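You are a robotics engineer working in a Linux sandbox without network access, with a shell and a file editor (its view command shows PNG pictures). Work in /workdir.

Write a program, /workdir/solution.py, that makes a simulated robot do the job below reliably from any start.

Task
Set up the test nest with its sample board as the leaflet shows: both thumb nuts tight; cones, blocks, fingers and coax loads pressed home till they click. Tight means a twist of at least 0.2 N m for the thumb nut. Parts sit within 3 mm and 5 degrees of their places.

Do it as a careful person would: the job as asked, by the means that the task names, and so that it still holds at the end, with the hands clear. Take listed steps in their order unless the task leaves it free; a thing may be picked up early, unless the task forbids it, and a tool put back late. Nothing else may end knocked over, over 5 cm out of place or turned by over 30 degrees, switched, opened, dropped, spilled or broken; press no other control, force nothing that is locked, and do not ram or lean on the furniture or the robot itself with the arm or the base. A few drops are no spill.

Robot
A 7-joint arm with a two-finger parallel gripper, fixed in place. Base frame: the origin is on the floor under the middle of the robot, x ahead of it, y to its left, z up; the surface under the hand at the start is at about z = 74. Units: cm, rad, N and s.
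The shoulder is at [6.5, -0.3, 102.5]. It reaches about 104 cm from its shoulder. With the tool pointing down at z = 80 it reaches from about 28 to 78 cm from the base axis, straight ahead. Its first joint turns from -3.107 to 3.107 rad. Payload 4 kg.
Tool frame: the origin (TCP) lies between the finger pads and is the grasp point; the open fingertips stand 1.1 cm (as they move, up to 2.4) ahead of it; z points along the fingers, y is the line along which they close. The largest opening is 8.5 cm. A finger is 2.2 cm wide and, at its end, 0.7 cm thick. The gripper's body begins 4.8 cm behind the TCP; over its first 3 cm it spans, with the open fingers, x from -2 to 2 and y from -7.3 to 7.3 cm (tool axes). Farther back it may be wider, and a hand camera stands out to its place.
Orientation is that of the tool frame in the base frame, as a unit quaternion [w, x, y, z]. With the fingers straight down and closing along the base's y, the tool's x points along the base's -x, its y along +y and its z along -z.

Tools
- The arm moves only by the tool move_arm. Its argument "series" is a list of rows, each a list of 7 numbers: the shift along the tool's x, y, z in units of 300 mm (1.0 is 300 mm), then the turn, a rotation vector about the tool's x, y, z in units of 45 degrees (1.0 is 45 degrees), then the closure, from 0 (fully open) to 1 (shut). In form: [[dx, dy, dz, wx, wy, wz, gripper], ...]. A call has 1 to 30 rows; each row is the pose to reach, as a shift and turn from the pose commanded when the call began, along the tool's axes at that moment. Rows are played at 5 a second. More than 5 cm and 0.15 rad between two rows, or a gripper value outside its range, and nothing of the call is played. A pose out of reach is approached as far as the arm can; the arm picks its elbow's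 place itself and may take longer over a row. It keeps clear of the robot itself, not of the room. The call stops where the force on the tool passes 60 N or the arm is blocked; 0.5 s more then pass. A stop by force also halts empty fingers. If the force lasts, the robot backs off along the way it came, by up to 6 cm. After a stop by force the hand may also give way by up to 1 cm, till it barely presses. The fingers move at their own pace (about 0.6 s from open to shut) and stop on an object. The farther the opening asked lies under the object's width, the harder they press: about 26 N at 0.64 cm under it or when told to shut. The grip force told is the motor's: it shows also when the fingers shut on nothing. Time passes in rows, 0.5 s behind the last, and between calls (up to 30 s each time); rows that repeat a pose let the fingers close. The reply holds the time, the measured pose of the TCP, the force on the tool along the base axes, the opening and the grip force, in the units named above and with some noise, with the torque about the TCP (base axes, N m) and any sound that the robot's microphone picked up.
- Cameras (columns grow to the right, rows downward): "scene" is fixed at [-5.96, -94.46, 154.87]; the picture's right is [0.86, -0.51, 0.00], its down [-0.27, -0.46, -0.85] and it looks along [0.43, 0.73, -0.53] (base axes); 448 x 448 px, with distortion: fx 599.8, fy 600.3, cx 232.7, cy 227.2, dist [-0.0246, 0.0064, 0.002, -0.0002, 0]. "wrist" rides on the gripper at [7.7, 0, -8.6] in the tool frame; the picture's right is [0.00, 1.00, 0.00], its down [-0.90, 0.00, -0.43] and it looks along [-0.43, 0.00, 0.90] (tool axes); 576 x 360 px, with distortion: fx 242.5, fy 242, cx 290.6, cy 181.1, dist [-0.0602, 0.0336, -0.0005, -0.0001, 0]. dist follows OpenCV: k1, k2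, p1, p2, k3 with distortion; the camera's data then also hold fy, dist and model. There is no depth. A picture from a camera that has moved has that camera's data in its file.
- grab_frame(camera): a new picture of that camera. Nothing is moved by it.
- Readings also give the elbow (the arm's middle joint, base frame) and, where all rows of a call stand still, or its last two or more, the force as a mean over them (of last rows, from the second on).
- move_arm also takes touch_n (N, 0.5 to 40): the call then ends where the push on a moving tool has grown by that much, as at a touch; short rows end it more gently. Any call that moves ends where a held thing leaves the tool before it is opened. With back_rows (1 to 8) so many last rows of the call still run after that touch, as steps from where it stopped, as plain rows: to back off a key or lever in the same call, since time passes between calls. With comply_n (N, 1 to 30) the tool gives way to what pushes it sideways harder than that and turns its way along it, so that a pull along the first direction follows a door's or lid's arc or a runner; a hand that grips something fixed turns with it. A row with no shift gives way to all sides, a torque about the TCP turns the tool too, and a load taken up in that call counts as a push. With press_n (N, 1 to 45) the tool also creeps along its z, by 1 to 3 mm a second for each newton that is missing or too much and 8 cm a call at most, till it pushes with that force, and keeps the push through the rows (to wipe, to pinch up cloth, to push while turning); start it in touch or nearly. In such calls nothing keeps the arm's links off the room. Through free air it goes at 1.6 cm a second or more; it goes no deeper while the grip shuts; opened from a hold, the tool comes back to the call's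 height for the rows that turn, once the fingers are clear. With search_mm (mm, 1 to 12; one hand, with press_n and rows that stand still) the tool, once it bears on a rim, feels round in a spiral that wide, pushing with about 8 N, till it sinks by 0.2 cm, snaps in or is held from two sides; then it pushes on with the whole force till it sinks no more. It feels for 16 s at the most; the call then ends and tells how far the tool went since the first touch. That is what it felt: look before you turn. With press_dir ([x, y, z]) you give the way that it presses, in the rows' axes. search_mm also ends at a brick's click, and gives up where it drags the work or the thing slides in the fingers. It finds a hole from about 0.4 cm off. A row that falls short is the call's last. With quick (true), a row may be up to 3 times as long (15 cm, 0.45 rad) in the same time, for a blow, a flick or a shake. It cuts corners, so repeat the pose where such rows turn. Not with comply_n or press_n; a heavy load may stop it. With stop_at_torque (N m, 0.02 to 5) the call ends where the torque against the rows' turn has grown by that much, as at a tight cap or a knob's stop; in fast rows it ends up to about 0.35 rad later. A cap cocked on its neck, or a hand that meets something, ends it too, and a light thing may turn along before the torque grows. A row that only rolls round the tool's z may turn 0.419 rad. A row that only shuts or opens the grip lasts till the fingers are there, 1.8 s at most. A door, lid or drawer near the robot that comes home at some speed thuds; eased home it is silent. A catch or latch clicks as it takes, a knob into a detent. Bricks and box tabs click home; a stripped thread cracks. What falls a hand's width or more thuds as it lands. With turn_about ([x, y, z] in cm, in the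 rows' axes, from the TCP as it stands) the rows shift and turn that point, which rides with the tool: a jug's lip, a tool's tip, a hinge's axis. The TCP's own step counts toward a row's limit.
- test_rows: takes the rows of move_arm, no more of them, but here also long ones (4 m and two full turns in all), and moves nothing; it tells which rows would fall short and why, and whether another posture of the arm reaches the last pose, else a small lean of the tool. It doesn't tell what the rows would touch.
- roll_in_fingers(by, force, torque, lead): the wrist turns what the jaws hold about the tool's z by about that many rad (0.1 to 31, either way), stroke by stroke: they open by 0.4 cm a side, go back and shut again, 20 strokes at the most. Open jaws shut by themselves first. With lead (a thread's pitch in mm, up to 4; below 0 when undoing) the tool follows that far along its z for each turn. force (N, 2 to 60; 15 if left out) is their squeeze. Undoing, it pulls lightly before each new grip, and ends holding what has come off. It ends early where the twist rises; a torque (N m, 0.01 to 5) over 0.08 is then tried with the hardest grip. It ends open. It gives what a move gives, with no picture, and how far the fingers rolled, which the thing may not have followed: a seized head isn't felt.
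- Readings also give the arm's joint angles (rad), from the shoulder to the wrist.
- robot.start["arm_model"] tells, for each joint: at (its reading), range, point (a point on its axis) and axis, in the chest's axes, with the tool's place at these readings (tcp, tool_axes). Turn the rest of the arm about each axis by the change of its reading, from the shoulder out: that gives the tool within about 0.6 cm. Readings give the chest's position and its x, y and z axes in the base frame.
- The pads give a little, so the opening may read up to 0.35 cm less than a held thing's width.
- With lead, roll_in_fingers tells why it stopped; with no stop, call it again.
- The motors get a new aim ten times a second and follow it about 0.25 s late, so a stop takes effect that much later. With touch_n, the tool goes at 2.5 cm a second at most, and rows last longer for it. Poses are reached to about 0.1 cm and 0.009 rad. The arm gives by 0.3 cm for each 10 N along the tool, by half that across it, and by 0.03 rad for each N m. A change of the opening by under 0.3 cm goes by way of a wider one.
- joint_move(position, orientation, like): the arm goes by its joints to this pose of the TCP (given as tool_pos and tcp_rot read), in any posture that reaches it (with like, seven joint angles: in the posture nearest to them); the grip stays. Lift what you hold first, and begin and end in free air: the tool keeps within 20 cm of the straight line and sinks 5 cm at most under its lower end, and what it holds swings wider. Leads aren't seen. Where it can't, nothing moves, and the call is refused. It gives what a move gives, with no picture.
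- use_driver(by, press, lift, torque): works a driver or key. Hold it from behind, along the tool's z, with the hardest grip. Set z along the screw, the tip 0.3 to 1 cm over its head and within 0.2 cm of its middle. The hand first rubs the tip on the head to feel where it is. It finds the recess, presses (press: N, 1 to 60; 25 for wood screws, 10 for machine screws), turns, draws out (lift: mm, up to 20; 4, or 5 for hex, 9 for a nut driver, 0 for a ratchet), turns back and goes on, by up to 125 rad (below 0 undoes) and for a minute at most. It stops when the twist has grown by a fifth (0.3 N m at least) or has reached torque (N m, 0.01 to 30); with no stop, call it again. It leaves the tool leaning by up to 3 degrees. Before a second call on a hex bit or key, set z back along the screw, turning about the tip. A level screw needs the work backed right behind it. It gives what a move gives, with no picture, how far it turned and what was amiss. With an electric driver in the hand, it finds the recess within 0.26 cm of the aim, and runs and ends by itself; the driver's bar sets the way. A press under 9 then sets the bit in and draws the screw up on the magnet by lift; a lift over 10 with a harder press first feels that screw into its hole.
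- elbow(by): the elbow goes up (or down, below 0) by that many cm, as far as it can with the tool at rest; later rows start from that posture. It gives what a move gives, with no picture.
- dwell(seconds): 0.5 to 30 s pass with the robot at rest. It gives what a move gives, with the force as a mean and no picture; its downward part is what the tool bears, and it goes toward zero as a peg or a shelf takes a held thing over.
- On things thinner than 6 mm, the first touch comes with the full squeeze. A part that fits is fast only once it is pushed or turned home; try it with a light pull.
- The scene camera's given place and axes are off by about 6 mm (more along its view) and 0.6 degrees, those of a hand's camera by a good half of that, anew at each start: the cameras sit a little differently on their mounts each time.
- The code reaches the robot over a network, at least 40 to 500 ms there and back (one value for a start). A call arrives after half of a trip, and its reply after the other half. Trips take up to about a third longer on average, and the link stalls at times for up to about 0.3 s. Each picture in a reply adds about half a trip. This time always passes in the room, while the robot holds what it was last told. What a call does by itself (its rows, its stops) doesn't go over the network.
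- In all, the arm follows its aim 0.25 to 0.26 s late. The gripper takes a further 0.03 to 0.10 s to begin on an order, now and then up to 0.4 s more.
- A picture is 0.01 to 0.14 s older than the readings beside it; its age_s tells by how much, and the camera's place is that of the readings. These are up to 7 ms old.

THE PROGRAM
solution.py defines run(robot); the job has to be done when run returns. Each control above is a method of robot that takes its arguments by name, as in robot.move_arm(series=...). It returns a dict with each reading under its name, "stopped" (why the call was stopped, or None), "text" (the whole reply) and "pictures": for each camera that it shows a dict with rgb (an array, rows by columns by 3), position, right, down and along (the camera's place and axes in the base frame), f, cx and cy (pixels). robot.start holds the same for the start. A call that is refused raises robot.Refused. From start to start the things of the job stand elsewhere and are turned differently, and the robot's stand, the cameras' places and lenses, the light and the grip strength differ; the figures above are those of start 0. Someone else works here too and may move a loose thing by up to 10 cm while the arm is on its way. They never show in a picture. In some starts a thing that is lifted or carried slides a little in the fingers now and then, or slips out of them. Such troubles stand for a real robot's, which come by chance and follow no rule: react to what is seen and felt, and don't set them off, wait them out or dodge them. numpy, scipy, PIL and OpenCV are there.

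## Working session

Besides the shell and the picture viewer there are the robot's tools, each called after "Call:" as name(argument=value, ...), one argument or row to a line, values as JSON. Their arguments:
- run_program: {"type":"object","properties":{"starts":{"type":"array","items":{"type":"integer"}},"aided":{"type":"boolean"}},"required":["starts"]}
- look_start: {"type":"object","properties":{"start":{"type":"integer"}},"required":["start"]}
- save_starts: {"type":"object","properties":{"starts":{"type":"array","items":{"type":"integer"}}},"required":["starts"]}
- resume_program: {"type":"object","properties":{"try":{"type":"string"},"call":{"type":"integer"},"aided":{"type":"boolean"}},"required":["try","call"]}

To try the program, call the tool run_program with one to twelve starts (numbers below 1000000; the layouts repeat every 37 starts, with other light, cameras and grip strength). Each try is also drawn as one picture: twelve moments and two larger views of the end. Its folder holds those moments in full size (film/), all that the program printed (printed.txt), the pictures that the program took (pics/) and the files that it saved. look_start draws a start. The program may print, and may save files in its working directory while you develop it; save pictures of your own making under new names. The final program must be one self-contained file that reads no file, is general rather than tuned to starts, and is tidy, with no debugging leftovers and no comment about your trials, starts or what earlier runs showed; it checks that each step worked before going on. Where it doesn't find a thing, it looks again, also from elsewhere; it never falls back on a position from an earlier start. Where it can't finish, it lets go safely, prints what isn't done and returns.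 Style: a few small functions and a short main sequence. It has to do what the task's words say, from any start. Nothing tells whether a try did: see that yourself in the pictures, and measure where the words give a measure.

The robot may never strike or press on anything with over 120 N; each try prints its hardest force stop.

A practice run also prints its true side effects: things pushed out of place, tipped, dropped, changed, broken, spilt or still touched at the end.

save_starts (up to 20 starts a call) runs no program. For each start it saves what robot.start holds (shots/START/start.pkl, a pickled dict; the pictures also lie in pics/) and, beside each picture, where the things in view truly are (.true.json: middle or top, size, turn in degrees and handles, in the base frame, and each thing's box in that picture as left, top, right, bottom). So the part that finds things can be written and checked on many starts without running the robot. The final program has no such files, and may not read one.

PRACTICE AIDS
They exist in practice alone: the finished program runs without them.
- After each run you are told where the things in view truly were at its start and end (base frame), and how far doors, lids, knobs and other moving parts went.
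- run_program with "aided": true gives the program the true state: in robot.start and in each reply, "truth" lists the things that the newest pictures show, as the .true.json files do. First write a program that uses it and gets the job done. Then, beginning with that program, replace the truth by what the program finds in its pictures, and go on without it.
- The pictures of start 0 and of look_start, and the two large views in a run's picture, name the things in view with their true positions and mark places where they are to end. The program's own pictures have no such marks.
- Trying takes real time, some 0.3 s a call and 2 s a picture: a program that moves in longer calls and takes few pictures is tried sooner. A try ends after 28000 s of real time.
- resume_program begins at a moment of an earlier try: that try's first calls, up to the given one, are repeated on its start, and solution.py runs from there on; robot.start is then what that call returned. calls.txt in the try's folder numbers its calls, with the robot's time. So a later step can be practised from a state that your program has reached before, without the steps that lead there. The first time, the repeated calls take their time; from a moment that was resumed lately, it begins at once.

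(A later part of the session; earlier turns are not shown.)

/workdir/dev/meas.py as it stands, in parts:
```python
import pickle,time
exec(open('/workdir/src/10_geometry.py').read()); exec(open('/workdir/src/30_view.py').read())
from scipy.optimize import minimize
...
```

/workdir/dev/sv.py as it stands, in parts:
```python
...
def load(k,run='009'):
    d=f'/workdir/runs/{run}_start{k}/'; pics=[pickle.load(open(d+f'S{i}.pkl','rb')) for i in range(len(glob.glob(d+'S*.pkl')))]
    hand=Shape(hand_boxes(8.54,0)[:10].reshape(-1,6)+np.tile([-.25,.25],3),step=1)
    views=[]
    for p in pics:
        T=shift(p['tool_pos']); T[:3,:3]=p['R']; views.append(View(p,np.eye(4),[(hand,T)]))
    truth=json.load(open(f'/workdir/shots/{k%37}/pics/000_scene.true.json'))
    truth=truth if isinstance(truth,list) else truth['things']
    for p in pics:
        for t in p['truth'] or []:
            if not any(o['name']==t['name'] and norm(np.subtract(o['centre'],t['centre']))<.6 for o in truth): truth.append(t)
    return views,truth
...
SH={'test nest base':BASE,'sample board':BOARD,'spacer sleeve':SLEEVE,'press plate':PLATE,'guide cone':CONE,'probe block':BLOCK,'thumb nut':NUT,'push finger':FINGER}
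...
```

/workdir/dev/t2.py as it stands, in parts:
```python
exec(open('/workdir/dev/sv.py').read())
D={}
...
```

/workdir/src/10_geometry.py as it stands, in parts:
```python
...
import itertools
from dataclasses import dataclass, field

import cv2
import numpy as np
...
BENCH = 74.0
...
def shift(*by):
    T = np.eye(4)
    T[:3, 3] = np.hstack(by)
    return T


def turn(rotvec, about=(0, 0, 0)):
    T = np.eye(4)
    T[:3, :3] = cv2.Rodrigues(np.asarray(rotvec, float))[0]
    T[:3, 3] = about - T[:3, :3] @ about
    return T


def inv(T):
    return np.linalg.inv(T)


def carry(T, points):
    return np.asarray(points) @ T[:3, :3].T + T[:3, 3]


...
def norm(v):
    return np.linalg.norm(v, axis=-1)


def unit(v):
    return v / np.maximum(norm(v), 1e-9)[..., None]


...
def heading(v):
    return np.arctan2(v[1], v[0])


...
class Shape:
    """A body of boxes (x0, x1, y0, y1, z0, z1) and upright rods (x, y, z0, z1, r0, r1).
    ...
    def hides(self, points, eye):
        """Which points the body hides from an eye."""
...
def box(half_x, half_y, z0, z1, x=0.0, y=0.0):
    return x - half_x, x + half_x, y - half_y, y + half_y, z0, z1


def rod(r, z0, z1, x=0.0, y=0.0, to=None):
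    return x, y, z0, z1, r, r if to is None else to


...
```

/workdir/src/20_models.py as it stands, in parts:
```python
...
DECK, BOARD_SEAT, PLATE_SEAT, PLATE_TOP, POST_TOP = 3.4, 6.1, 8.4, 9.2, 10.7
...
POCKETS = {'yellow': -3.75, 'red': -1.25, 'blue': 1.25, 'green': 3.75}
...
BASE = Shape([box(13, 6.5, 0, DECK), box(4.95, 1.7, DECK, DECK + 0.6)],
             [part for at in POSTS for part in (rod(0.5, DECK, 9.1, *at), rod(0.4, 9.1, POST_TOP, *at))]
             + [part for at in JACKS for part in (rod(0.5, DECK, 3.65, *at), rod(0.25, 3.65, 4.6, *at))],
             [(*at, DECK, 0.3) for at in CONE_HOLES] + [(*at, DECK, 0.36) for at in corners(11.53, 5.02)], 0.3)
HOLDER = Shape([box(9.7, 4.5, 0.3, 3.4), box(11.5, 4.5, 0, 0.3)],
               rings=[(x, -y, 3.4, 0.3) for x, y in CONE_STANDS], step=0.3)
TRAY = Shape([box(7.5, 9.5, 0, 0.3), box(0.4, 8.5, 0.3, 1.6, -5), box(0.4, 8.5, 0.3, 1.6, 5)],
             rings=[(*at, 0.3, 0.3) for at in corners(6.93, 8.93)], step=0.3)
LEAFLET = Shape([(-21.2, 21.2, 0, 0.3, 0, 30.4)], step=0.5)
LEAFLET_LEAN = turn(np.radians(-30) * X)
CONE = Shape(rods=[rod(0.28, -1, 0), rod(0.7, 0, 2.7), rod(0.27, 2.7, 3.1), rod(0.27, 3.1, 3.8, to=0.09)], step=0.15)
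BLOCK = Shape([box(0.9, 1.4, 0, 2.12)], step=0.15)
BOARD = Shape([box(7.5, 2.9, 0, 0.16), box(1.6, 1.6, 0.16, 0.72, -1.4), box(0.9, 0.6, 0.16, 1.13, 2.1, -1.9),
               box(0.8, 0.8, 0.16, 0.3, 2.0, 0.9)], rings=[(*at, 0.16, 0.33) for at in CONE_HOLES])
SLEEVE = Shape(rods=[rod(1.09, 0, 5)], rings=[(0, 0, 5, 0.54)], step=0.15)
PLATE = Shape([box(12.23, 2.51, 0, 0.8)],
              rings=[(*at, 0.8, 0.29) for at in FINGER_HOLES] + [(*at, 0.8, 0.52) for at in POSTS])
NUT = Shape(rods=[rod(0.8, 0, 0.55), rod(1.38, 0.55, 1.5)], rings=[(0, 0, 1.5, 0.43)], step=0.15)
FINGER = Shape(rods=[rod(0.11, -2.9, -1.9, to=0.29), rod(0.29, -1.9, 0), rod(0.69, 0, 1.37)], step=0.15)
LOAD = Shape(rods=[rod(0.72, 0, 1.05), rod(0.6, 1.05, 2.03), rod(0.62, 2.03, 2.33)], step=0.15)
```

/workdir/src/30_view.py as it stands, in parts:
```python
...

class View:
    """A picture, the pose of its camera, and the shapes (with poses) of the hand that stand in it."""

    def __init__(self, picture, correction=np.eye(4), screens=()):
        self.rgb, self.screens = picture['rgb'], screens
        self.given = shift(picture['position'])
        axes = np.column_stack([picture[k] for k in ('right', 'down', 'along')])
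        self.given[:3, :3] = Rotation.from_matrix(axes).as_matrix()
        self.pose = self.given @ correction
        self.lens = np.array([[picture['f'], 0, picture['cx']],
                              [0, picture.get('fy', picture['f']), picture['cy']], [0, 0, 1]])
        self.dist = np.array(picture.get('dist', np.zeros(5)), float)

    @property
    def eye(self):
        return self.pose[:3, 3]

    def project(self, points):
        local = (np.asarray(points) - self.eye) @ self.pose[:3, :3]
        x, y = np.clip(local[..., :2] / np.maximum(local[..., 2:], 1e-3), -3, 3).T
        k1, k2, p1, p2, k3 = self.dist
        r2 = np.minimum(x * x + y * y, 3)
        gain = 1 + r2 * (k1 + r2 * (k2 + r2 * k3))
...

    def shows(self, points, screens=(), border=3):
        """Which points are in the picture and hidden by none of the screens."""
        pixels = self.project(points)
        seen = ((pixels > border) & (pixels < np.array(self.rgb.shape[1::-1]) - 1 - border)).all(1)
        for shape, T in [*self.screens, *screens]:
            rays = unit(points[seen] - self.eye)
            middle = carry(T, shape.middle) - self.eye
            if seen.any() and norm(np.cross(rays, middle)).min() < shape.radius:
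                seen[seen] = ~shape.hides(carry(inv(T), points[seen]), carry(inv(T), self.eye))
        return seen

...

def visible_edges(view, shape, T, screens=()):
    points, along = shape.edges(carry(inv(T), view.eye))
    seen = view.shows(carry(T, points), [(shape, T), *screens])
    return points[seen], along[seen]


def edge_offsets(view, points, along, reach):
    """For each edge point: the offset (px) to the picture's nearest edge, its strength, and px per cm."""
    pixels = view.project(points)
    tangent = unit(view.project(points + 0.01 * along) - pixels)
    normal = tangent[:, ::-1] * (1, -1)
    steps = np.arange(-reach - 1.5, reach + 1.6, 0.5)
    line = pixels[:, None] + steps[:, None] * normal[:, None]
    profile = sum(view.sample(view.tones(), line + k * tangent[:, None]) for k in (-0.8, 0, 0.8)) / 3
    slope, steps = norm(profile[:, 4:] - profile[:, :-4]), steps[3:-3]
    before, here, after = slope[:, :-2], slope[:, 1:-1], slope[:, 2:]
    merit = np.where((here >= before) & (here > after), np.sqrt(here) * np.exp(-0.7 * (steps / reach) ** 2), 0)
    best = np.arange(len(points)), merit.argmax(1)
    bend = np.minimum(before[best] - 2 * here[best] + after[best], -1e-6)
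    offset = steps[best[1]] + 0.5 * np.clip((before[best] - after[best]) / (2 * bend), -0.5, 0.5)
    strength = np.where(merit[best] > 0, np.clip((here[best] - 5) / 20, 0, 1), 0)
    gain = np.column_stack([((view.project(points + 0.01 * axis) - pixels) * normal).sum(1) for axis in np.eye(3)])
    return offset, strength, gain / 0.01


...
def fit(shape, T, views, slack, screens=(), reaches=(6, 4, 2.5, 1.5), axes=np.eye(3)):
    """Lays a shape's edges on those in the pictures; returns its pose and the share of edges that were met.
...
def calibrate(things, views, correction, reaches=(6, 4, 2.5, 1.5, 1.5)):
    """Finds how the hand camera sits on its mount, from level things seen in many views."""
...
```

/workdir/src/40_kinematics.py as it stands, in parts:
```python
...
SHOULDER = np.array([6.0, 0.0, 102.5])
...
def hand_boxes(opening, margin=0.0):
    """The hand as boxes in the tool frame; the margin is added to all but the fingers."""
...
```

View /workdir/v/a.png

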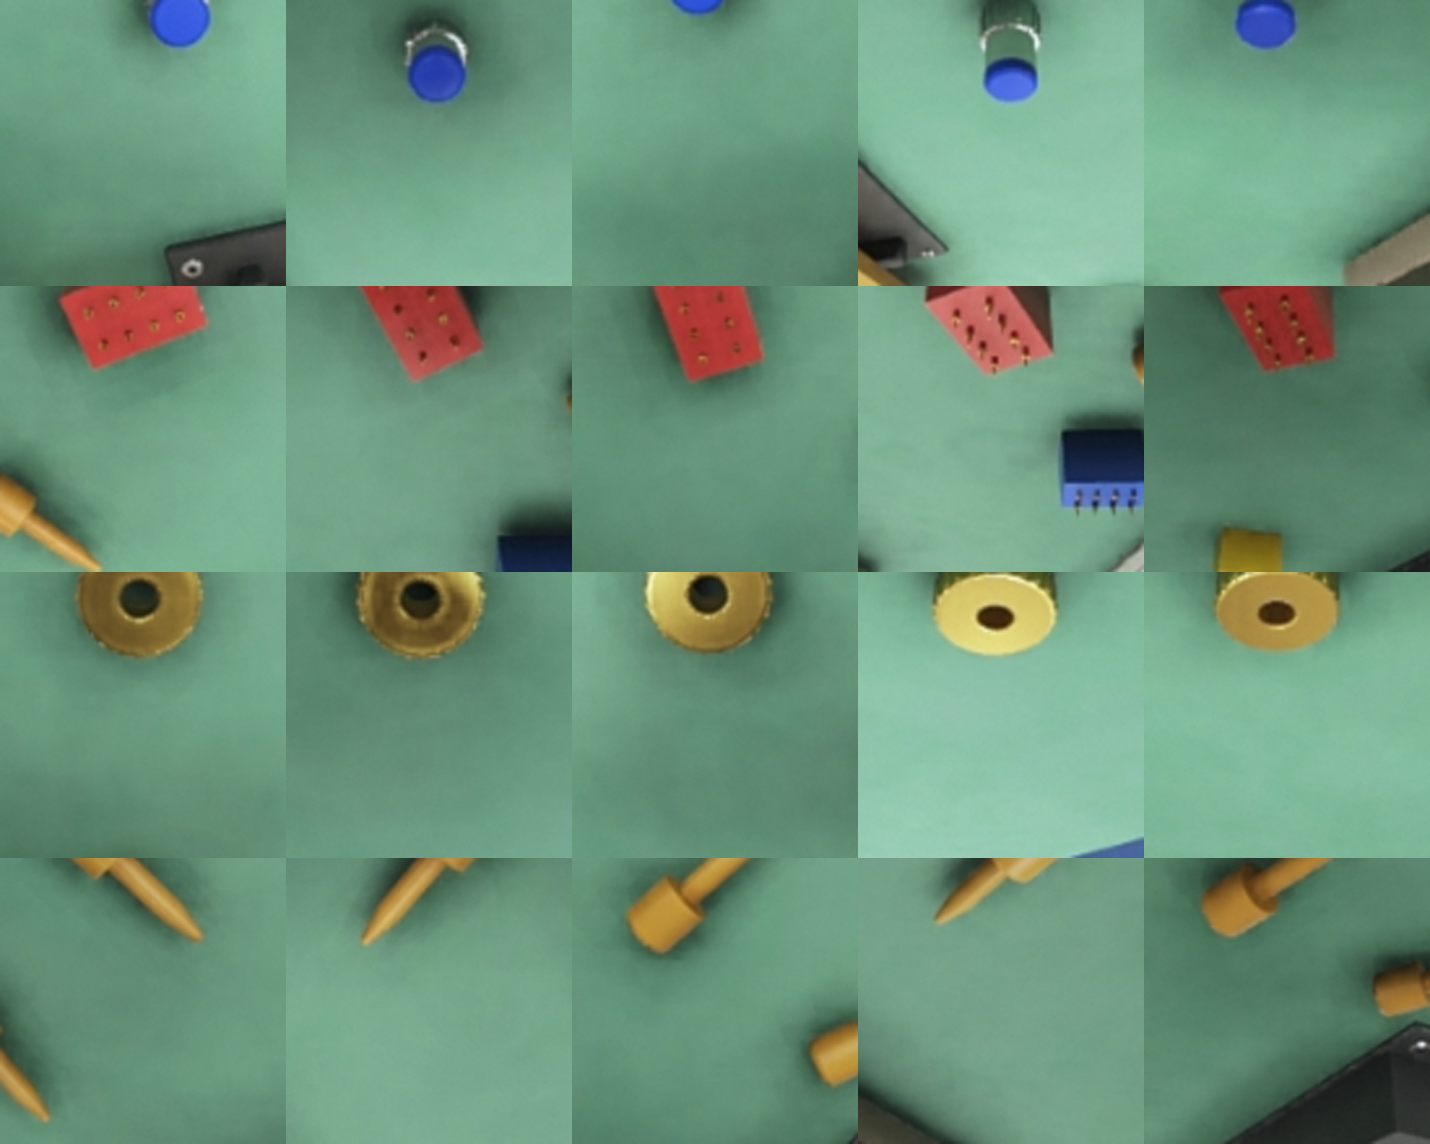

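```bash
cd /workdir && python3 - <<'E'
import re
s=open('src/30_view.py').read()
old=s[s.index('class View:'):s.index('    @property\n    def eye')]
new='''# Bounds of log(red / green), log(blue / green) and brightness, with the light set by the bench's green.
PAINTS = {'any': (-9, 9, -9, 9, -1, 999), 'bench': (-0.48, -0.22, -0.25, -0.06, 70, 999),
          'red': (0.45, 9, -0.5, 0.3, 40, 999), 'blue': (-1.5, 0.0, 0.2, 9, 40, 999),
          'green': (-9, -0.56, -1.5, -0.33, 50, 999), 'yellow': (-0.15, 0.35, -9, -0.8, 60, 999),
          'amber': (-0.08, 0.45, -0.85, -0.24, 80, 999), 'brass': (-0.1, 0.4, -1.1, -0.08, 90, 999),
          'black': (-0.3, 0.2, -0.2, 0.2, -1, 75), 'white': (-0.12, 0.12, -0.2, 0.08, 150, 999),
          'olive': (-0.06, 0.16, -0.26, -0.075, 50, 190), 'grey': (-0.12, 0.08, -0.075, 0.1, 35, 175),
          'resist': (-0.9, -0.1, -0.6, -0.2, 45, 190)}


class View:
    """A picture and the pose of its camera; the covers (sets of points) stand in front of all else in it."""

    def __init__(self, picture, correction=np.eye(4), covers=()):
        self.rgb = picture['rgb']
        self.given = shift(picture['position'])
        axes = np.column_stack([picture[k] for k in ('right', 'down', 'along')])
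        self.given[:3, :3] = Rotation.from_matrix(axes).as_matrix()
        self.pose = self.given @ correction
        self.lens = np.array([[picture['f'], 0, picture['cx']],
                              [0, picture.get('fy', picture['f']), picture['cy']], [0, 0, 1]])
        self.dist = np.array(picture.get('dist', np.zeros(5)), float)
        self.clear = np.pad(np.ones(np.subtract(self.rgb.shape[:2], 6), np.uint8), 3)
        for points in covers:
            self.cover(points)

    def cover(self, points):
        points = points[(points - self.eye) @ self.pose[:3, 2] > 1]
        if len(points):
            cv2.fillConvexPoly(self.clear, cv2.convexHull(self.project(points).round().astype(np.int32)), 0)

'''
s=s.replace(old,new)
old=s[s.index('    def shows('):s.index('def visible_edges')]
new='''    def at(self, image, points):
        """An image's values where the points show; 0 beyond its border."""
        u, v = np.clip(self.project(points).round(), 0, np.subtract(image.shape[1::-1], 1)).astype(int).T
        return image[v, u]

    def shows(self, points, screens=()):
        """Which points are in the picture and hidden by none of the screens (shapes with their poses)."""
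        seen = self.at(self.clear, points) > 0
        for shape, T in screens:
            rays = unit(points[seen] - self.eye)
            middle = carry(T, shape.middle) - self.eye
            if seen.any() and norm(np.cross(rays, middle)).min() < shape.radius:
                seen[seen] = ~shape.hides(carry(inv(T), points[seen]), carry(inv(T), self.eye))
        return seen

    def sample(self, image, pixels):
        pixels = pixels.astype(np.float32)
        return cv2.remap(image, pixels[..., 0], pixels[..., 1], cv2.INTER_LINEAR, borderMode=cv2.BORDER_REPLICATE)

    @cached_property
    def tones(self):
        """The colours on a scale that shows steps in the dark as well as in the light."""
        return np.sqrt(self.rgb.astype(np.float32) + 10) * 24

    @cached_property
    def paints(self):
        """One bit for each paint that a pixel may have."""
        rgb = cv2.GaussianBlur(self.rgb.astype(np.float32), (3, 3), 0.6)
        r, g, b = np.moveaxis(rgb, 2, 0)
        bench = rgb[(r > 0.58 * g) & (r < 0.85 * g) & (b > 0.74 * g) & (b < 0.98 * g) & (g > 60)][::7]
        rgb *= (126, 180, 153) / np.median(bench, 0) if len(bench) > 300 else 1
        logs = np.log(rgb + 10)
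        traits = np.dstack([logs[..., 0] - logs[..., 1], logs[..., 2] - logs[..., 1], rgb.max(2)])
        return sum((cv2.inRange(traits, bounds[::2], bounds[1::2]) > 0).astype(np.uint16) << k
                   for k, bounds in enumerate(PAINTS.values()))


def has_paint(bits, paint):
    return bits >> list(PAINTS).index(paint) & 1


'''
s=s.replace(old,new).replace('view.tones()','view.tones')
open('src/30_view.py','w').write(s)
s=open('src/10_geometry.py').read()
s=s.replace("from dataclasses import dataclass, field\n","from dataclasses import dataclass, field\nfrom functools import cached_property\n")
open('src/10_geometry.py','w').write(s)
s=open('dev/sv.py').read()
s=s.replace("views.append(View(p,np.eye(4),[(hand,T)]))","views.append(View(p,np.eye(4),[carry(T,list(itertools.product(*(b+[-.2,.2])))) for b in hand_boxes(8.54)[:8]]))")
s=re.sub(r"    hand=Shape.*\n","",s)
open('dev/sv.py','w').write(s)
E
cat > src/50_finding.py <<'E'


# ---------------------------------------------------------------- finding things

@dataclass(eq=False)
class Kind:
    """A sort of thing: its paints (paint, weight, shape), its poses at rest, and its likeness under turns about z."""
    name: str
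    shape: Shape
    patches: list
    rests: list
    period: float = 0.0


@dataclass(eq=False)
class Thing:
    kind: Kind
    pose: np.ndarray
    score: float = 0.0

    @property
    def shape(self):
        return self.kind.shape

    @property
    def at(self):
        return carry(self.pose, self.shape.middle)


def plain(name, shape, paint, rests=(shift(0, 0, 0),), period=0.0):
    return Kind(name, shape, [(paint, 1, shape)], list(rests), period)


def lying(height, axis=X):
    return shift(0, 0, height) @ turn(np.pi / 2 * axis)


def flipped(height):
    return shift(0, 0, height) @ turn(np.pi * X)


UPRIGHT = np.eye(4)
KINDS = {kind.name: kind for kind in [
    Kind('leaflet', LEAFLET, [('white', 1, Shape([(-21, 21, 0, 0, 0.3, 0.9)])),
                              ('bench', 1, Shape([(-21, 21, -2, -0.6, -0.5, -0.5)])),
                              ('bench', 1, Shape([(x - 0.6, x + 0.6, 0, 0, 0, 1.5) for x in (-23, 23)]))],
         [LEAFLET_LEAN], 2 * np.pi),
    Kind('base', BASE, [('olive', 1, Shape([box(13, 6.5, DECK, DECK)])), ('black', 0.5, Shape([box(5, 1.7, 4, 4)]))],
         [UPRIGHT], 2 * np.pi),
    Kind('holder', HOLDER, [('grey', 1, Shape([box(9.7, 4.5, 3.4, 3.4)]))], [UPRIGHT], 2 * np.pi),
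    plain('tray', TRAY, 'grey', period=np.pi),
    plain('plate', PLATE, 'amber', [shift(0, 0, 1.6), UPRIGHT], np.pi),
    Kind('board', BOARD, [('resist', 1, Shape([box(7.5, 2.9, 0, 0.16)])),
                          ('white', 1, Shape(BOARD.boxes[1:3]))], [UPRIGHT, shift(0, 0, 1.6)], 2 * np.pi),
    *[plain(paint + ' block', BLOCK, paint, [UPRIGHT], np.pi) for paint in POCKETS],
    plain('sleeve', SLEEVE, 'black', [UPRIGHT]),
    plain('nut', NUT, 'brass', [UPRIGHT]),
    plain('cone', CONE, 'white', [shift(0, 0, 3.4)]),
    plain('finger', FINGER, 'amber', [lying(0.69), shift(0, 0, 3.4)]),
    Kind('load', LOAD, [('blue', 1, Shape(rods=[rod(0.3, 2.2, 2.33), LOAD.rods[2]], step=0.15))], [UPRIGHT])]}


class Chart:
    """A top view of a square of the bench, put together from several pictures."""
    CELL = 0.4

    def __init__(self, views, middle, reach):
        self.views, self.levels = views, {}
        steps = np.arange(-reach, reach, self.CELL)
        self.cells = np.stack(np.meshgrid(middle[0] + steps, middle[1] + steps, BENCH), -1)[:, :, 0]

    def share(self, paint, height):
        """The share of pictures that show a paint at a height over the bench."""
        height = round(height * 2) / 2
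        if height not in self.levels:
            self.levels[height] = [self._read(view, height) for view in self.views]
        painted, seen = np.zeros((2, *self.cells.shape[:2]), np.float32)
        for window, bits, weight in self.levels[height]:
            painted[window] += weight * has_paint(bits, paint)
            seen[window] += weight * has_paint(bits, 'any')
        return painted / np.maximum(seen, 0.02)

    def _read(self, view, height):
        away = (self.cells[..., :2] - view.eye[:2]) / (view.eye[2] - BENCH)
        window = np.ix_(np.abs(away[:, 0, 1]) < 1.3, np.abs(away[0, :, 0]) < 1.3)
        weight = (1 + (away[window] ** 2).sum(2)) ** -2
        bits = view.at(view.paints * view.clear, self.cells[window].reshape(-1, 3) + height * Z)
        return window, bits.reshape(weight.shape), weight.astype(np.float32)

    def response(self, kind, rest):
        """How well each cell suits a thing that lies there in this pose, and the rim round it does not."""
        total = 0
        for k, (paint, weight, shape) in enumerate(kind.patches):
            points = carry(rest, shape.skin)
            half = int(np.abs(points[:, :2]).max() / self.CELL) + 5
            inside = np.zeros((2 * half + 1,) * 2, np.float32)
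            inside[tuple((points[:, 1::-1] / self.CELL).round().astype(int).T + half)] = 1
            inside = cv2.morphologyEx(inside, cv2.MORPH_CLOSE, np.ones((3, 3)))
            rim = cv2.dilate(inside, np.ones((5, 5))) - inside
            kernel = inside / inside.sum() - (0.8 * rim / rim.sum() if k == 0 and kind.name != 'leaflet' else 0)
            total = total + weight * cv2.filter2D(self.cached_share(paint, points[:, 2].mean()), -1, kernel)
        return total / sum(weight for _, weight, _ in kind.patches)

    def cached_share(self, paint, height):
        key = paint, round(height * 2)
        if key not in self.levels:
            self.levels[key] = self.share(paint, height)
        return self.levels[key]

    def guesses(self, kind, rest, count):
        """The likeliest poses of a kind of thing that rests in a given way."""
        span = kind.period if abs(rest[2, 2]) > 0.5 else 2 * np.pi
        yaws = np.linspace(0, span, max(1, int(span * (2 + kind.shape.radius * 0.6))), endpoint=False)
        rest = shift(*-carry(rest, kind.shape.middle)[:2], 0) @ rest if kind.name != 'leaflet' else rest
        best, best_yaw = np.zeros((2, *self.cells.shape[:2]), np.float32)
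        for yaw in yaws:
            response = self.response(kind, turn(yaw * Z) @ rest)
            best_yaw[response > best] = yaw
            best = np.maximum(best, response)
        peaks = np.argwhere((best == cv2.dilate(best, np.ones((7, 7)))) & (best > max(0.1, 0.4 * best.max())))
        peaks = sorted(map(tuple, peaks), key=lambda cell: -best[cell])[:count]
        return [(best[cell], shift(self.cells[cell]) @ turn(best_yaw[cell] * Z) @ rest) for cell in peaks]
E
cat > dev/t4.py <<'E'
exec(open('/workdir/dev/sv.py').read())
N={'leaflet':1,'base':1,'holder':1,'tray':1,'plate':1,'board':1,'sleeve':2,'nut':2,'cone':4,'finger':4,'load':2}
for k in map(int,sys.argv[1:]):
    views,truth=load(k); t0=time.process_time(); ch=Chart(views,(35,0),75)
    print('start',k)
    for n,kind in KINDS.items():
        out=[]
        for rest in kind.rests:
            for r,T in ch.guesses(kind,rest,N.get(n,1)+1):
                at=carry(T,kind.shape.middle); vs=sorted([v for v in views if v.shows(at[None])[0]],key=lambda v:norm(v.eye-at))[:4]
                T,s=fit(kind.shape,T,vs,np.array([1,1,.05,.003,.003,.2]))
                out.append('(%.0f %.0f|%.2f %.2f)'%(*carry(T,kind.shape.middle)[:2],r,s))
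                if n=='leaflet' and len(out)==1:
                    for v in views: v.cover(carry(T,LEAFLET.skin))
                    ch.levels.clear()
            out.append('/')
        print(' ',n,*out)
    print(time.process_time()-t0)
E
python3 dev/t4.py 0 2 5
```

```text
start 0
  leaflet (80 14|0.89 0.40) (80 8|0.78 0.00) /
  base (47 7|0.59 0.63) (7 19|0.33 0.07) /
  holder (40 43|0.68 0.52) (40 39|0.66 0.50) /
  tray (110 -0|0.55 0.00) (-1 15|0.48 0.04) /
  plate (50 -20|0.79 0.76) / (50 -20|0.63 0.25) /
  board (37 -25|0.57 0.41) (88 -3|0.51 0.05) / (37 -25|0.64 0.41) (87 -4|0.51 0.05) /
  yellow block (53 41|0.50 0.72) /
  red block (60 26|0.69 0.76) /
  blue block (66 19|0.77 0.78) /
  green block (68 42|0.79 0.75) (33 -23|0.46 0.28) /
  sleeve (-8 16|0.55 0.41) (2 23|0.52 0.09) (10 24|0.47 0.19) /
  nut (8 -21|0.69 0.12) (-10 -14|0.64 0.10) (73 -16|0.61 0.73) /
  cone (89 -50|0.80 0.03) (89 -49|0.80 0.03) (84 -50|0.71 0.03) (86 -50|0.68 0.03) (86 -50|0.68 0.02) /
  finger (66 26|0.72 0.69) (46 26|0.70 0.69) (33 36|0.70 0.74) (52 25|0.64 0.72) (48 -10|0.42 0.20) / (48 -32|0.61 0.20) (52 -32|0.60 0.15) (48 -8|0.59 0.20) (51 -9|0.58 0.22) (33 35|0.44 0.29) /
  load (18 -75|0.76 0.20) (33 -75|0.69 0.35) (67 20|0.63 0.42) /
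19.377694354
start 2
  leaflet (85 8|0.94 0.56) (86 11|0.81 0.00) /
  base (56 9|0.58 0.49) (14 5|0.27 0.05) /
  holder (44 36|0.64 0.41) (44 34|0.59 0.28) /
  tray (49 -25|0.59 0.39) (47 -26|0.55 0.10) /
  plate (54 -25|0.76 0.40) / (54 -25|0.67 0.26) /
  board (70 -25|0.54 0.50) (91 -11|0.51 0.04) / (89 -12|0.51 0.04) (31 53|0.50 0.04) /
  yellow block (54 29|0.58 0.33) /
  red block (37 49|0.76 0.42) /
  blue block (36 32|0.72 0.44) (25 -74|0.49 0.16) /
  green block (68 27|0.58 0.43) /
  sleeve (-6 -21|0.59 0.05) (3 -24|0.55 0.11) (-8 17|0.50 0.23) /
  nut (69 -3|0.64 0.41) (65 -15|0.64 0.44) (9 -22|0.52 0.10) /
  cone (41 43|0.69 0.42) (-11 13|0.66 0.03) (41 38|0.66 0.40) (41 33|0.64 0.50) (6 25|0.63 0.21) /
  finger (62 27|0.69 0.59) (37 12|0.64 0.58) (40 -6|0.60 0.43) (54 -36|0.45 0.21) (52 -36|0.43 0.12) / (53 -36|0.60 0.11) (56 -36|0.59 0.23) (53 -13|0.55 0.18) (55 -13|0.53 0.18) (69 -3|0.43 0.22) /
  load (21 -75|0.69 0.24) (35 -75|0.66 0.30) (36 -75|0.66 0.29) /
19.640839149999998
start 5
  leaflet (85 4|0.95 0.80) (84 14|0.78 0.00) /
  base (57 -2|0.50 0.56) (-3 -1|0.33 0.05) /
  holder (44 30|0.65 0.33) (44 33|0.65 0.30) /
  tray (50 -30|0.59 0.46) (45 -32|0.54 0.10) /
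  plate (54 -30|0.91 0.74) / (54 -30|0.74 0.28) /
  board (58 -48|0.55 0.70) (93 -16|0.51 0.05) / (92 -17|0.51 0.06) (30 40|0.50 0.08) /
  yellow block (78 32|0.78 0.56) /
  red block (36 33|0.76 0.65) /
  blue block (65 22|0.79 0.62) /
  green block (62 43|0.87 0.58) /
  sleeve (2 -22|0.64 0.06) (-19 -3|0.62 0.24) (-14 -12|0.60 0.08) /
  nut (77 -32|0.78 0.58) (-12 10|0.73 0.11) (73 -27|0.71 0.54) /
  cone (42 23|0.67 0.53) (42 28|0.67 0.58) (42 33|0.67 0.52) (89 22|0.66 0.12) (42 38|0.65 0.46) /
  finger (53 16|0.71 0.69) (49 12|0.70 0.62) (43 12|0.70 0.62) (38 6|0.65 0.59) (55 -42|0.51 0.27) / (53 -42|0.61 0.23) (57 -42|0.59 0.19) (55 -18|0.55 0.17) (52 -18|0.50 0.18) (59 -8|0.42 0.33) /
  load (59 -15|0.64 0.53) (64 22|0.61 0.43) (40 -11|0.61 0.62) /
20.408179421
```

```bash
cd /workdir && cat > src/50_finding.py <<'E'


# ---------------------------------------------------------------- finding things

@dataclass(eq=False)
class Kind:
    """A sort of thing. It looks the same after a turn by its period about its z (0: after any turn)."""
    name: str
    count: int
    shape: Shape
    patches: list
    rests: list
    period: float = 0.0


@dataclass(eq=False)
class Thing:
    kind: Kind
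    pose: np.ndarray
    score: float = 0.0
    askew: bool = False
    done: bool = False

    @property
    def shape(self):
        return self.kind.shape

    @property
    def at(self):
        return carry(self.pose, self.shape.middle)

    @property
    def skin(self):
        return carry(self.pose, self.shape.skin)

    def distance(self, points):
        return self.shape.distance(carry(inv(self.pose), points))


def lying(height, axis=X):
    return shift(0, 0, height) @ turn(np.pi / 2 * axis)


def flipped(height):
    return shift(0, 0, height) @ turn(np.pi * X)


def slab(*boxes):
    return Shape(boxes)


UPRIGHT = np.eye(4)
HALF, FULL = np.pi, 2 * np.pi
# A patch is a paint, its weight, the weight against it on the rim round the patch, and the patch's shape.
KINDS = {kind.name: kind for kind in [
    Kind('leaflet', 1, LEAFLET, [('white', 1, 0, slab(box(21, 0, 0.3, 0.9))),
                                 ('bench', 1, 0, slab(box(21, 0.7, -0.5, -0.5, y=-1.3))),
                                 ('bench', 1, 0, slab(*[box(0.6, 0, 0, 1.5, x) for x in (-23, 23)]))],
         [LEAFLET_LEAN], FULL),
    Kind('base', 1, BASE, [('olive', 1, 0.8, slab(box(13, 6.5, DECK, DECK)))], [UPRIGHT], FULL),
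    Kind('plate', 1, PLATE, [('amber', 1, 0.8, PLATE)], [shift(0, 0, 1.6), UPRIGHT], HALF),
    Kind('holder', 1, HOLDER, [('grey', 1, 0.8, slab(box(10.8, 4.5, 2, 2)))], [UPRIGHT], HALF),
    Kind('tray', 1, TRAY, [('grey', 1, 0.8, slab(box(7.5, 9.5, 0.3, 0.3)))], [UPRIGHT], HALF),
    Kind('board', 1, BOARD, [('resist', 1, 0.8, slab(BOARD.boxes[0])), ('white', 0.6, 0.8, slab(*BOARD.boxes[1:3]))],
         [UPRIGHT, shift(0, 0, 1.6)], FULL),
    *[Kind(paint + ' block', 1, BLOCK, [(paint, 1, 0.8, BLOCK)], [UPRIGHT], HALF) for paint in POCKETS],
    Kind('cone', 4, CONE, [('white', 1, 0.8, CONE)], [shift(0, 0, 3.4)]),
    Kind('sleeve', 2, SLEEVE, [('black', 1, 0.8, SLEEVE)], [UPRIGHT]),
    Kind('nut', 2, NUT, [('brass', 1, 0.8, NUT)], [UPRIGHT]),
    Kind('finger', 4, FINGER, [('amber', 1, 0.8, FINGER)], [lying(0.69), shift(0, 0, 3.4)]),
    Kind('load', 2, LOAD, [('blue', 1, 0.8, Shape(rods=[rod(0.25, 2.2, 2.3), rod(0.55, 2.2, 2.3)]))], [UPRIGHT])]}
RESTING, ASKEW = np.array([1, 1, 0.03, 0.002, 0.002, 0.2]), np.array([1, 1, 1, 0.2, 0.2, 0.2])
SEEN, SEEN_WELL = 0.4, 0.55


class Chart:
    """A top view of the bench within an outline, put together from several pictures."""

    def __init__(self, views, outline, cell=0.4):
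        self.views, self.cell, self.levels, self.shares = views, cell, {}, {}
        lo, hi = outline.min(0) - 4, outline.max(0) + 4
        self.cells = np.stack(np.meshgrid(*map(np.arange, lo, hi, (cell, cell)), BENCH), -1)[:, :, 0]
        corners = ((outline - lo) / cell).round().astype(np.int32)
        self.inside = cv2.fillConvexPoly(np.zeros(self.cells.shape[:2], np.uint8), corners, 1)

    def share(self, paint, height):
        """The share of the pictures that show a paint at a height over the bench."""
        height = round(height * 1.5) / 1.5
        if height not in self.levels:
            self.levels[height] = [self._read(view, height) for view in self.views]
        if (paint, height) not in self.shares:
            painted, seen = np.zeros((2, *self.inside.shape), np.float32)
            for window, bits, weight in self.levels[height]:
                painted[window] += weight * has_paint(bits, paint)
                seen[window] += weight * has_paint(bits, 'any')
            self.shares[paint, height] = painted / np.maximum(seen, 0.02)
        return self.shares[paint, height]

    def _read(self, view, height):
        away = (self.cells[..., :2] - view.eye[:2]) / (view.eye[2] - BENCH)
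        window = np.ix_(np.abs(away[:, 0, 1]) < 1.5, np.abs(away[0, :, 0]) < 1.5)
        weight = (1 + (away[window] ** 2).sum(2)) ** -2
        bits = view.at(view.paints * view.clear, self.cells[window].reshape(-1, 3) + height * Z)
        return window, bits.reshape(weight.shape), weight.astype(np.float32)

    def response(self, kind, rest):
        """How well the paints at each cell suit a thing that rests there in a given way."""
        total = 0
        for paint, weight, against, shape in kind.patches:
            points = carry(rest, shape.skin)
            half = int(np.abs(points[:, :2]).max() / self.cell) + 5
            patch = np.zeros((2 * half + 1,) * 2, np.float32)
            patch[tuple((points[:, 1::-1] / self.cell).round().astype(int).T + half)] = 1
            patch = cv2.morphologyEx(patch, cv2.MORPH_CLOSE, np.ones((3, 3)))
            rim = cv2.dilate(patch, np.ones((5, 5))) - patch
            kernel = patch / patch.sum() - against * rim / rim.sum()
            total = total + weight * cv2.filter2D(self.share(paint, points[:, 2].mean()), -1, kernel)
        return self.inside * total / sum(patch[1] for patch in kind.patches)

    def guesses(self, kind, rest):
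        """Poses that a thing resting in a given way may have, each with its merit."""
        span = kind.period if abs(rest[2, 2]) > 0.5 else FULL
        rest = shift(*-carry(rest, kind.patches[0][3].middle)[:2], 0) @ rest
        best, best_yaw = np.zeros((2, *self.inside.shape), np.float32)
        for yaw in np.linspace(0, span, max(1, int(span * (3 + 0.5 * kind.shape.radius))), endpoint=False):
            response = self.response(kind, turn(yaw * Z) @ rest)
            best_yaw[response > best] = yaw
            best = np.maximum(best, response)
        peaks = (best == cv2.dilate(best, np.ones((7, 7)))) & (best > 0.15)
        return [(best[cell], shift(self.cells[cell]) @ turn(best_yaw[cell] * Z) @ rest)
                for cell in zip(*np.nonzero(peaks))]


def bench_outline(views):
    chart = Chart(views, SHOULDER[:2] + 100 * np.array([[-1, -1], [1, -1], [1, 1], [-1, 1]]), 1.0)
    green = cv2.morphologyEx((chart.share('bench', 0) > 0.6).astype(np.uint8), cv2.MORPH_OPEN, np.ones((4, 4)))
    return cv2.convexHull(chart.cells[green > 0][:, :2].astype(np.float32))[:, 0].astype(float)


def screens_near(point, things, reach=12):
    return [(thing.shape, thing.pose) for thing in things if norm(thing.at - point) < thing.shape.radius + reach]


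def tilted_poses(shape, T):
    """The pose with each side in turn propped up on something."""
    points = carry(T, shape.skin)
    long = np.linalg.svd(points[:, :2] - points[:, :2].mean(0), full_matrices=False)[2][0]
    for angle, rise in itertools.product(heading(long) + np.arange(4) * HALF / 2, (1.9, 3.8)):
        way = np.array([np.cos(angle), np.sin(angle), 0])
        tilt = turn(np.arcsin(min(rise / np.ptp(points @ way), 0.85)) * np.cross(way, Z), points.mean(0))
        yield shift(0, 0, BENCH - carry(tilt, points)[:, 2].min()) @ tilt @ T


def settle(kind, T, views, others, askew=False):
    """Fits a thing near a guessed pose: resting level, or else, if that is allowed, askew."""
    at = carry(T, kind.shape.middle)
    screens = screens_near(at, others)
    views = sorted(views, key=lambda view: norm(view.eye - at) + 99 * (not view.shows(at[None])[0]))[:5]
    starts = [T, turn(HALF * Z, at) @ T] if kind.name in ('base', 'board', 'holder') else [T]
    best = max((Thing(kind, *fit(kind.shape, start, views, RESTING, screens)) for start in starts), key=merit)
    if askew and best.score < SEEN_WELL and len(views) > 1:
        starts = [best.pose, *tilted_poses(kind.shape, best.pose)]
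        fits = [Thing(kind, *fit(kind.shape, start, views, ASKEW, screens), askew=True) for start in starts]
        best = max([best] + [thing for thing in fits if thing.skin[:, 2].min() > BENCH - 0.25], key=merit)
    return best


def merit(thing):
    return thing.score - 0.08 * thing.askew


def taken(kind, T, others):
    """Whether a pose lies within a thing that is known already."""
    core = carry(T, (kind.shape.skin[::3] + kind.shape.middle) / 2)
    return any(np.mean(other.distance(core) < 0.15) > 0.45 for other in others
               if norm(other.at - core[0]) < other.shape.radius + kind.shape.radius)


def search(kind, count, chart, others, rests=None):
    """Looks in a chart for so many more things of a kind."""
    guesses = sorted((guess for rest in rests or kind.rests for guess in chart.guesses(kind, rest)),
                     key=lambda guess: -guess[0])
    found = []
    for askew, enough, tries in ((False, SEEN_WELL, 8), (kind.name in ('board', 'finger'), SEEN, 3)):
        fits = []
        for _, T in guesses:
            if len(found) < count and len(fits) < count + tries and not taken(kind, T, others + found):
                fits.append(settle(kind, T, chart.views, others + found, askew))
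                if fits[-1].score > SEEN_WELL and not taken(kind, fits[-1].pose, others + found):
                    found.append(fits.pop())
        for thing in sorted(fits, key=merit, reverse=True):
            if len(found) < count and thing.score > enough and not taken(kind, thing.pose, others + found):
                found.append(thing)
    return found
E
cat > dev/t4.py <<'E'
exec(open('/workdir/dev/sv.py').read())
for k in map(int,sys.argv[1:]):
    views,truth=load(k); t0=time.process_time(); outline=bench_outline(views); things=[]
    ch=Chart(views,outline,.6); print('start',k,end=' ')
    for n,kind in KINDS.items():
        t1=time.process_time()
        if n=='holder':
            c=calibrate(things[1:],views,np.eye(4)); ch=Chart(views,outline,.6)
        if n=='board': ch=Chart(views,outline)
        f=search(kind,kind.count,ch,things); things+=f
        if n=='leaflet':
            for v in views: v.cover(f[0].skin)
            ch=Chart(views,outline,.6)
        print(n[:6],*['%.0f'%(100*t.score)+'*'*t.askew for t in f],'MISSING'*(len(f)<kind.count),end='| ')
    for t in truth:
        d=min([norm(o.at-t['centre']) for o in things if o.shape is SH[t['name']]] or [99])
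        if d>.6: print('OFF',t['name'],round(d,1),end=' ')
    print('%.0fs'%(time.process_time()-t0),flush=True)
    pickle.dump([(t.kind.name,t.pose,t.score,t.askew) for t in things],open(f'/workdir/dev/things{k}.pkl','wb'))
E
python3 dev/t4.py 0 1 2 3 4 5 > /tmp/a.txt 2>&1 & python3 dev/t4.py 6 7 8 9 10 11 > /tmp/b.txt 2>&1; wait; cat /tmp/a.txt /tmp/b.txt
```

```text
start 0 leafle 45 | base 71 | plate 68 | holder 77 | tray 55 | board 74* | yellow 73 | red bl 76 | blue b 79 | green  78 | cone 74 71 72 69 | sleeve 77 82 | nut 73 73 | finger 67 73 74 71 | load 67 57 | 16s
start 1 leafle 67 | base 51 | plate 67 | holder 56 | tray 49 | board 69* | yellow 59 | red bl 71 | blue b 73 | green  65 | cone 72 63 60 61 | sleeve 65 67 | nut 65 65 | finger 70 74 70 60 | load 56 54 | 16s
start 2 Traceback (most recent call last):
  File "/workdir/dev/t4.py", line 12, in <module>
    for v in views: v.cover(f[0].skin)
                            ~^^^
IndexError: list index out of range
start 6 leafle 75 | base 67 | plate 69 | holder 57 | tray 49 | board 70* | yellow 50 | red bl 63 | blue b 82 | green  80 | cone 67 69 67 65 | sleeve 70 70 | nut 70 70 | finger 71 72 71 65 | load 60 66 | 16s
start 7 leafle 44 | base 43 | plate MISSING| holder 57 | tray 44 | board 81 | yellow 56 | red bl 60 | blue b 66 | green  67 | cone 62 MISSING| sleeve 60 53 | nut 66 57 | finger 56 58 73* 71* | load 63 64 | OFF press plate 99 OFF guide cone 5.2 OFF guide cone 10.2 OFF guide cone 15.2 OFF probe block 27.5 23s
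start 8 leafle 72 | base 55 | plate 61 | holder 51 | tray 52 | board 71 | yellow 63 | red bl 77 | blue b 81 | green  79 | cone 74 69 73 72 | sleeve 76 87 | nut 76 78 | finger 73 85 67 73 | load 63 66 | 17s
start 9 leafle 75 | base 40 | plate 43 | holder 57 | tray 56 | board 68 | yellow 65 | red bl 67 | blue b 75 | green  67 | cone 61 64 64 64 | sleeve 64 66 | nut 68 72 | finger 76 67 70 67 | load 62 61 | 21s
start 10 leafle 56 | base 48 | plate 50 | holder 61 | tray 58 | board 67 | yellow 70 | red bl 72 | blue b 75 | green  71 | cone 68 65 68 64 | sleeve 73 69 | nut 72 69 | finger 65 72 68 69 | load 61 61 | 12s
start 11 leafle 72 | base 45 | plate 42 | holder 63 | tray 58 | board 74 | yellow 71 | red bl 71 | blue b 72 | green  72 | cone 75 74 69 70 | sleeve 83 82 | nut 69 60 | finger 72 72 74 68 | load 64 64 | 12s
```

```bash
cd /workdir && python3 - <<'E'
import json,numpy as np,pickle
R=[];F=[]
for k in range(37):
    t=json.load(open(f'shots/{k}/pics/000_scene.true.json')); t=t if isinstance(t,list) else t['things']
    for o in t:
        r=np.hypot(o['centre'][0]-6,o['centre'][1])
        if o['name']=='test nest base': R.append((round(r),round(o['yaw']-np.degrees(np.arctan2(o['centre'][1],o['centre'][0]-6)))))
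        if o['name']=='sample board': F.append((round(r),o['tilt']))
print(R); print(F)
s=pickle.load(open('shots/0/start.pkl','rb')); print([j['range'] for j in s['arm_model']['joints']] if 'joints' in s['arm_model'] else s['arm_model'])
E
for k in 0 1 2 3 9; do tail -n 7 runs/009_start$k/printed.txt | grep '^\[' | head -1; done; cat runs/009_start1/calls.txt | head -8 | cut -c1-200
```

```text
[(42, -48), (49, 135), (52, 77), (44, -6), (41, -83), (51, -9), (53, 158), (38, 95), (42, -104), (43, 163), (49, -126), (50, -198), (42, -104), (43, -43), (51, 181), (48, 68), (37, -23), (48, -117), (48, 171), (44, 27), (51, -96), (50, -125), (36, 181), (41, -97), (54, -96), (56, -90), (57, -165), (51, -98), (48, -99), (48, -11), (40, -85), (46, 175), (48, -65), (53, -84), (56, 79), (40, -149), (41, 165)]
[(40, 20), (57, 8), (69, 0), (50, 7), (44, 0), (71, 0), (50, 9), (28, 0), (36, 0), (77, 0), (66, 0), (72, 0), (62, 0), (39, 20), (50, 0), (41, 0), (28, 0), (47, 6), (41, 0), (42, 0), (70, 0), (68, 0), (35, 5), (34, 9), (40, 24), (50, 8), (43, 2), (45, 8), (53, 6), (52, 8), (71, 0), (37, 12), (31, 10), (53, 8), (55, 11), (40, 0), (37, 11)]
{'at': [1.06413, 0.26442, 0.08674, 1.39522, -0.02269, 1.48283, 2.16281], 'range': [[-3.05433, 3.05433], [-2.19911, 2.19911], [-3.05433, 3.05433], [0.03491, 2.53073], [-3.05433, 3.05433], [-2.04204, 2.04204], [-3.05433, 3.05433]], 'point': [[6.0, 0.0, -12.84], [6.47, -0.26, 0.0], [9.7, 4.24, 20.31], [11.83, 9.4, 40.6], [22.89, 26.98, 38.76], [28.77, 35.75, 37.83], [28.76, 35.76, 21.08]], 'axis': [[0.0, 0.0, 1.0], [-0.8744, 0.4852, 0.0], [-0.1268, -0.2286, -0.9652], [-0.8306, 0.5564, -0.0226], [-0.5561, -0.8265, 0.0878], [-0.8297, 0.5582, 0.0], [-0.0001, -0.0001, 1.0]], 'slides': [False, False, False, False, False, False, False], 'tcp': [28.76,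 35.76, 6.88], 'tool_axes': [[-1.0, 0.0002, -0.0001], [0.0002, 1.0, 0.0001], [0.0001, 0.0001, -1.0]]}
[ 65.778 -57.612] 12 [-0.04, 0.173, -0.131, 2.047, -0.379, -0.077, 0.382] 32.8
[ 55.117 -59.363] 11 [-0.234, 0.171, -0.213, 2.065, -0.295, -0.094, 0.318] 37.3
[-54.55   60.665] 12 [0.164, 0.164, 0.133, 2.063, 0.328, -0.087, -0.333] 32.8
[-56.996  63.805] 12 [0.215, 0.171, 0.178, 2.059, 0.326, -0.094, -0.337] 34.1
[-103.212   13.796] 12 [-0.75, 0.162, 0.056, 2.072, 0.276, -0.098, -0.272] 35.7
1 0.9 s move_arm
2 8.6 s joint_move
3 9.8 s move_arm
4 10.0 s grab_frame
5 12.1 s move_arm
6 12.4 s grab_frame
7 14.2 s move_arm
8 14.5 s grab_frame
```

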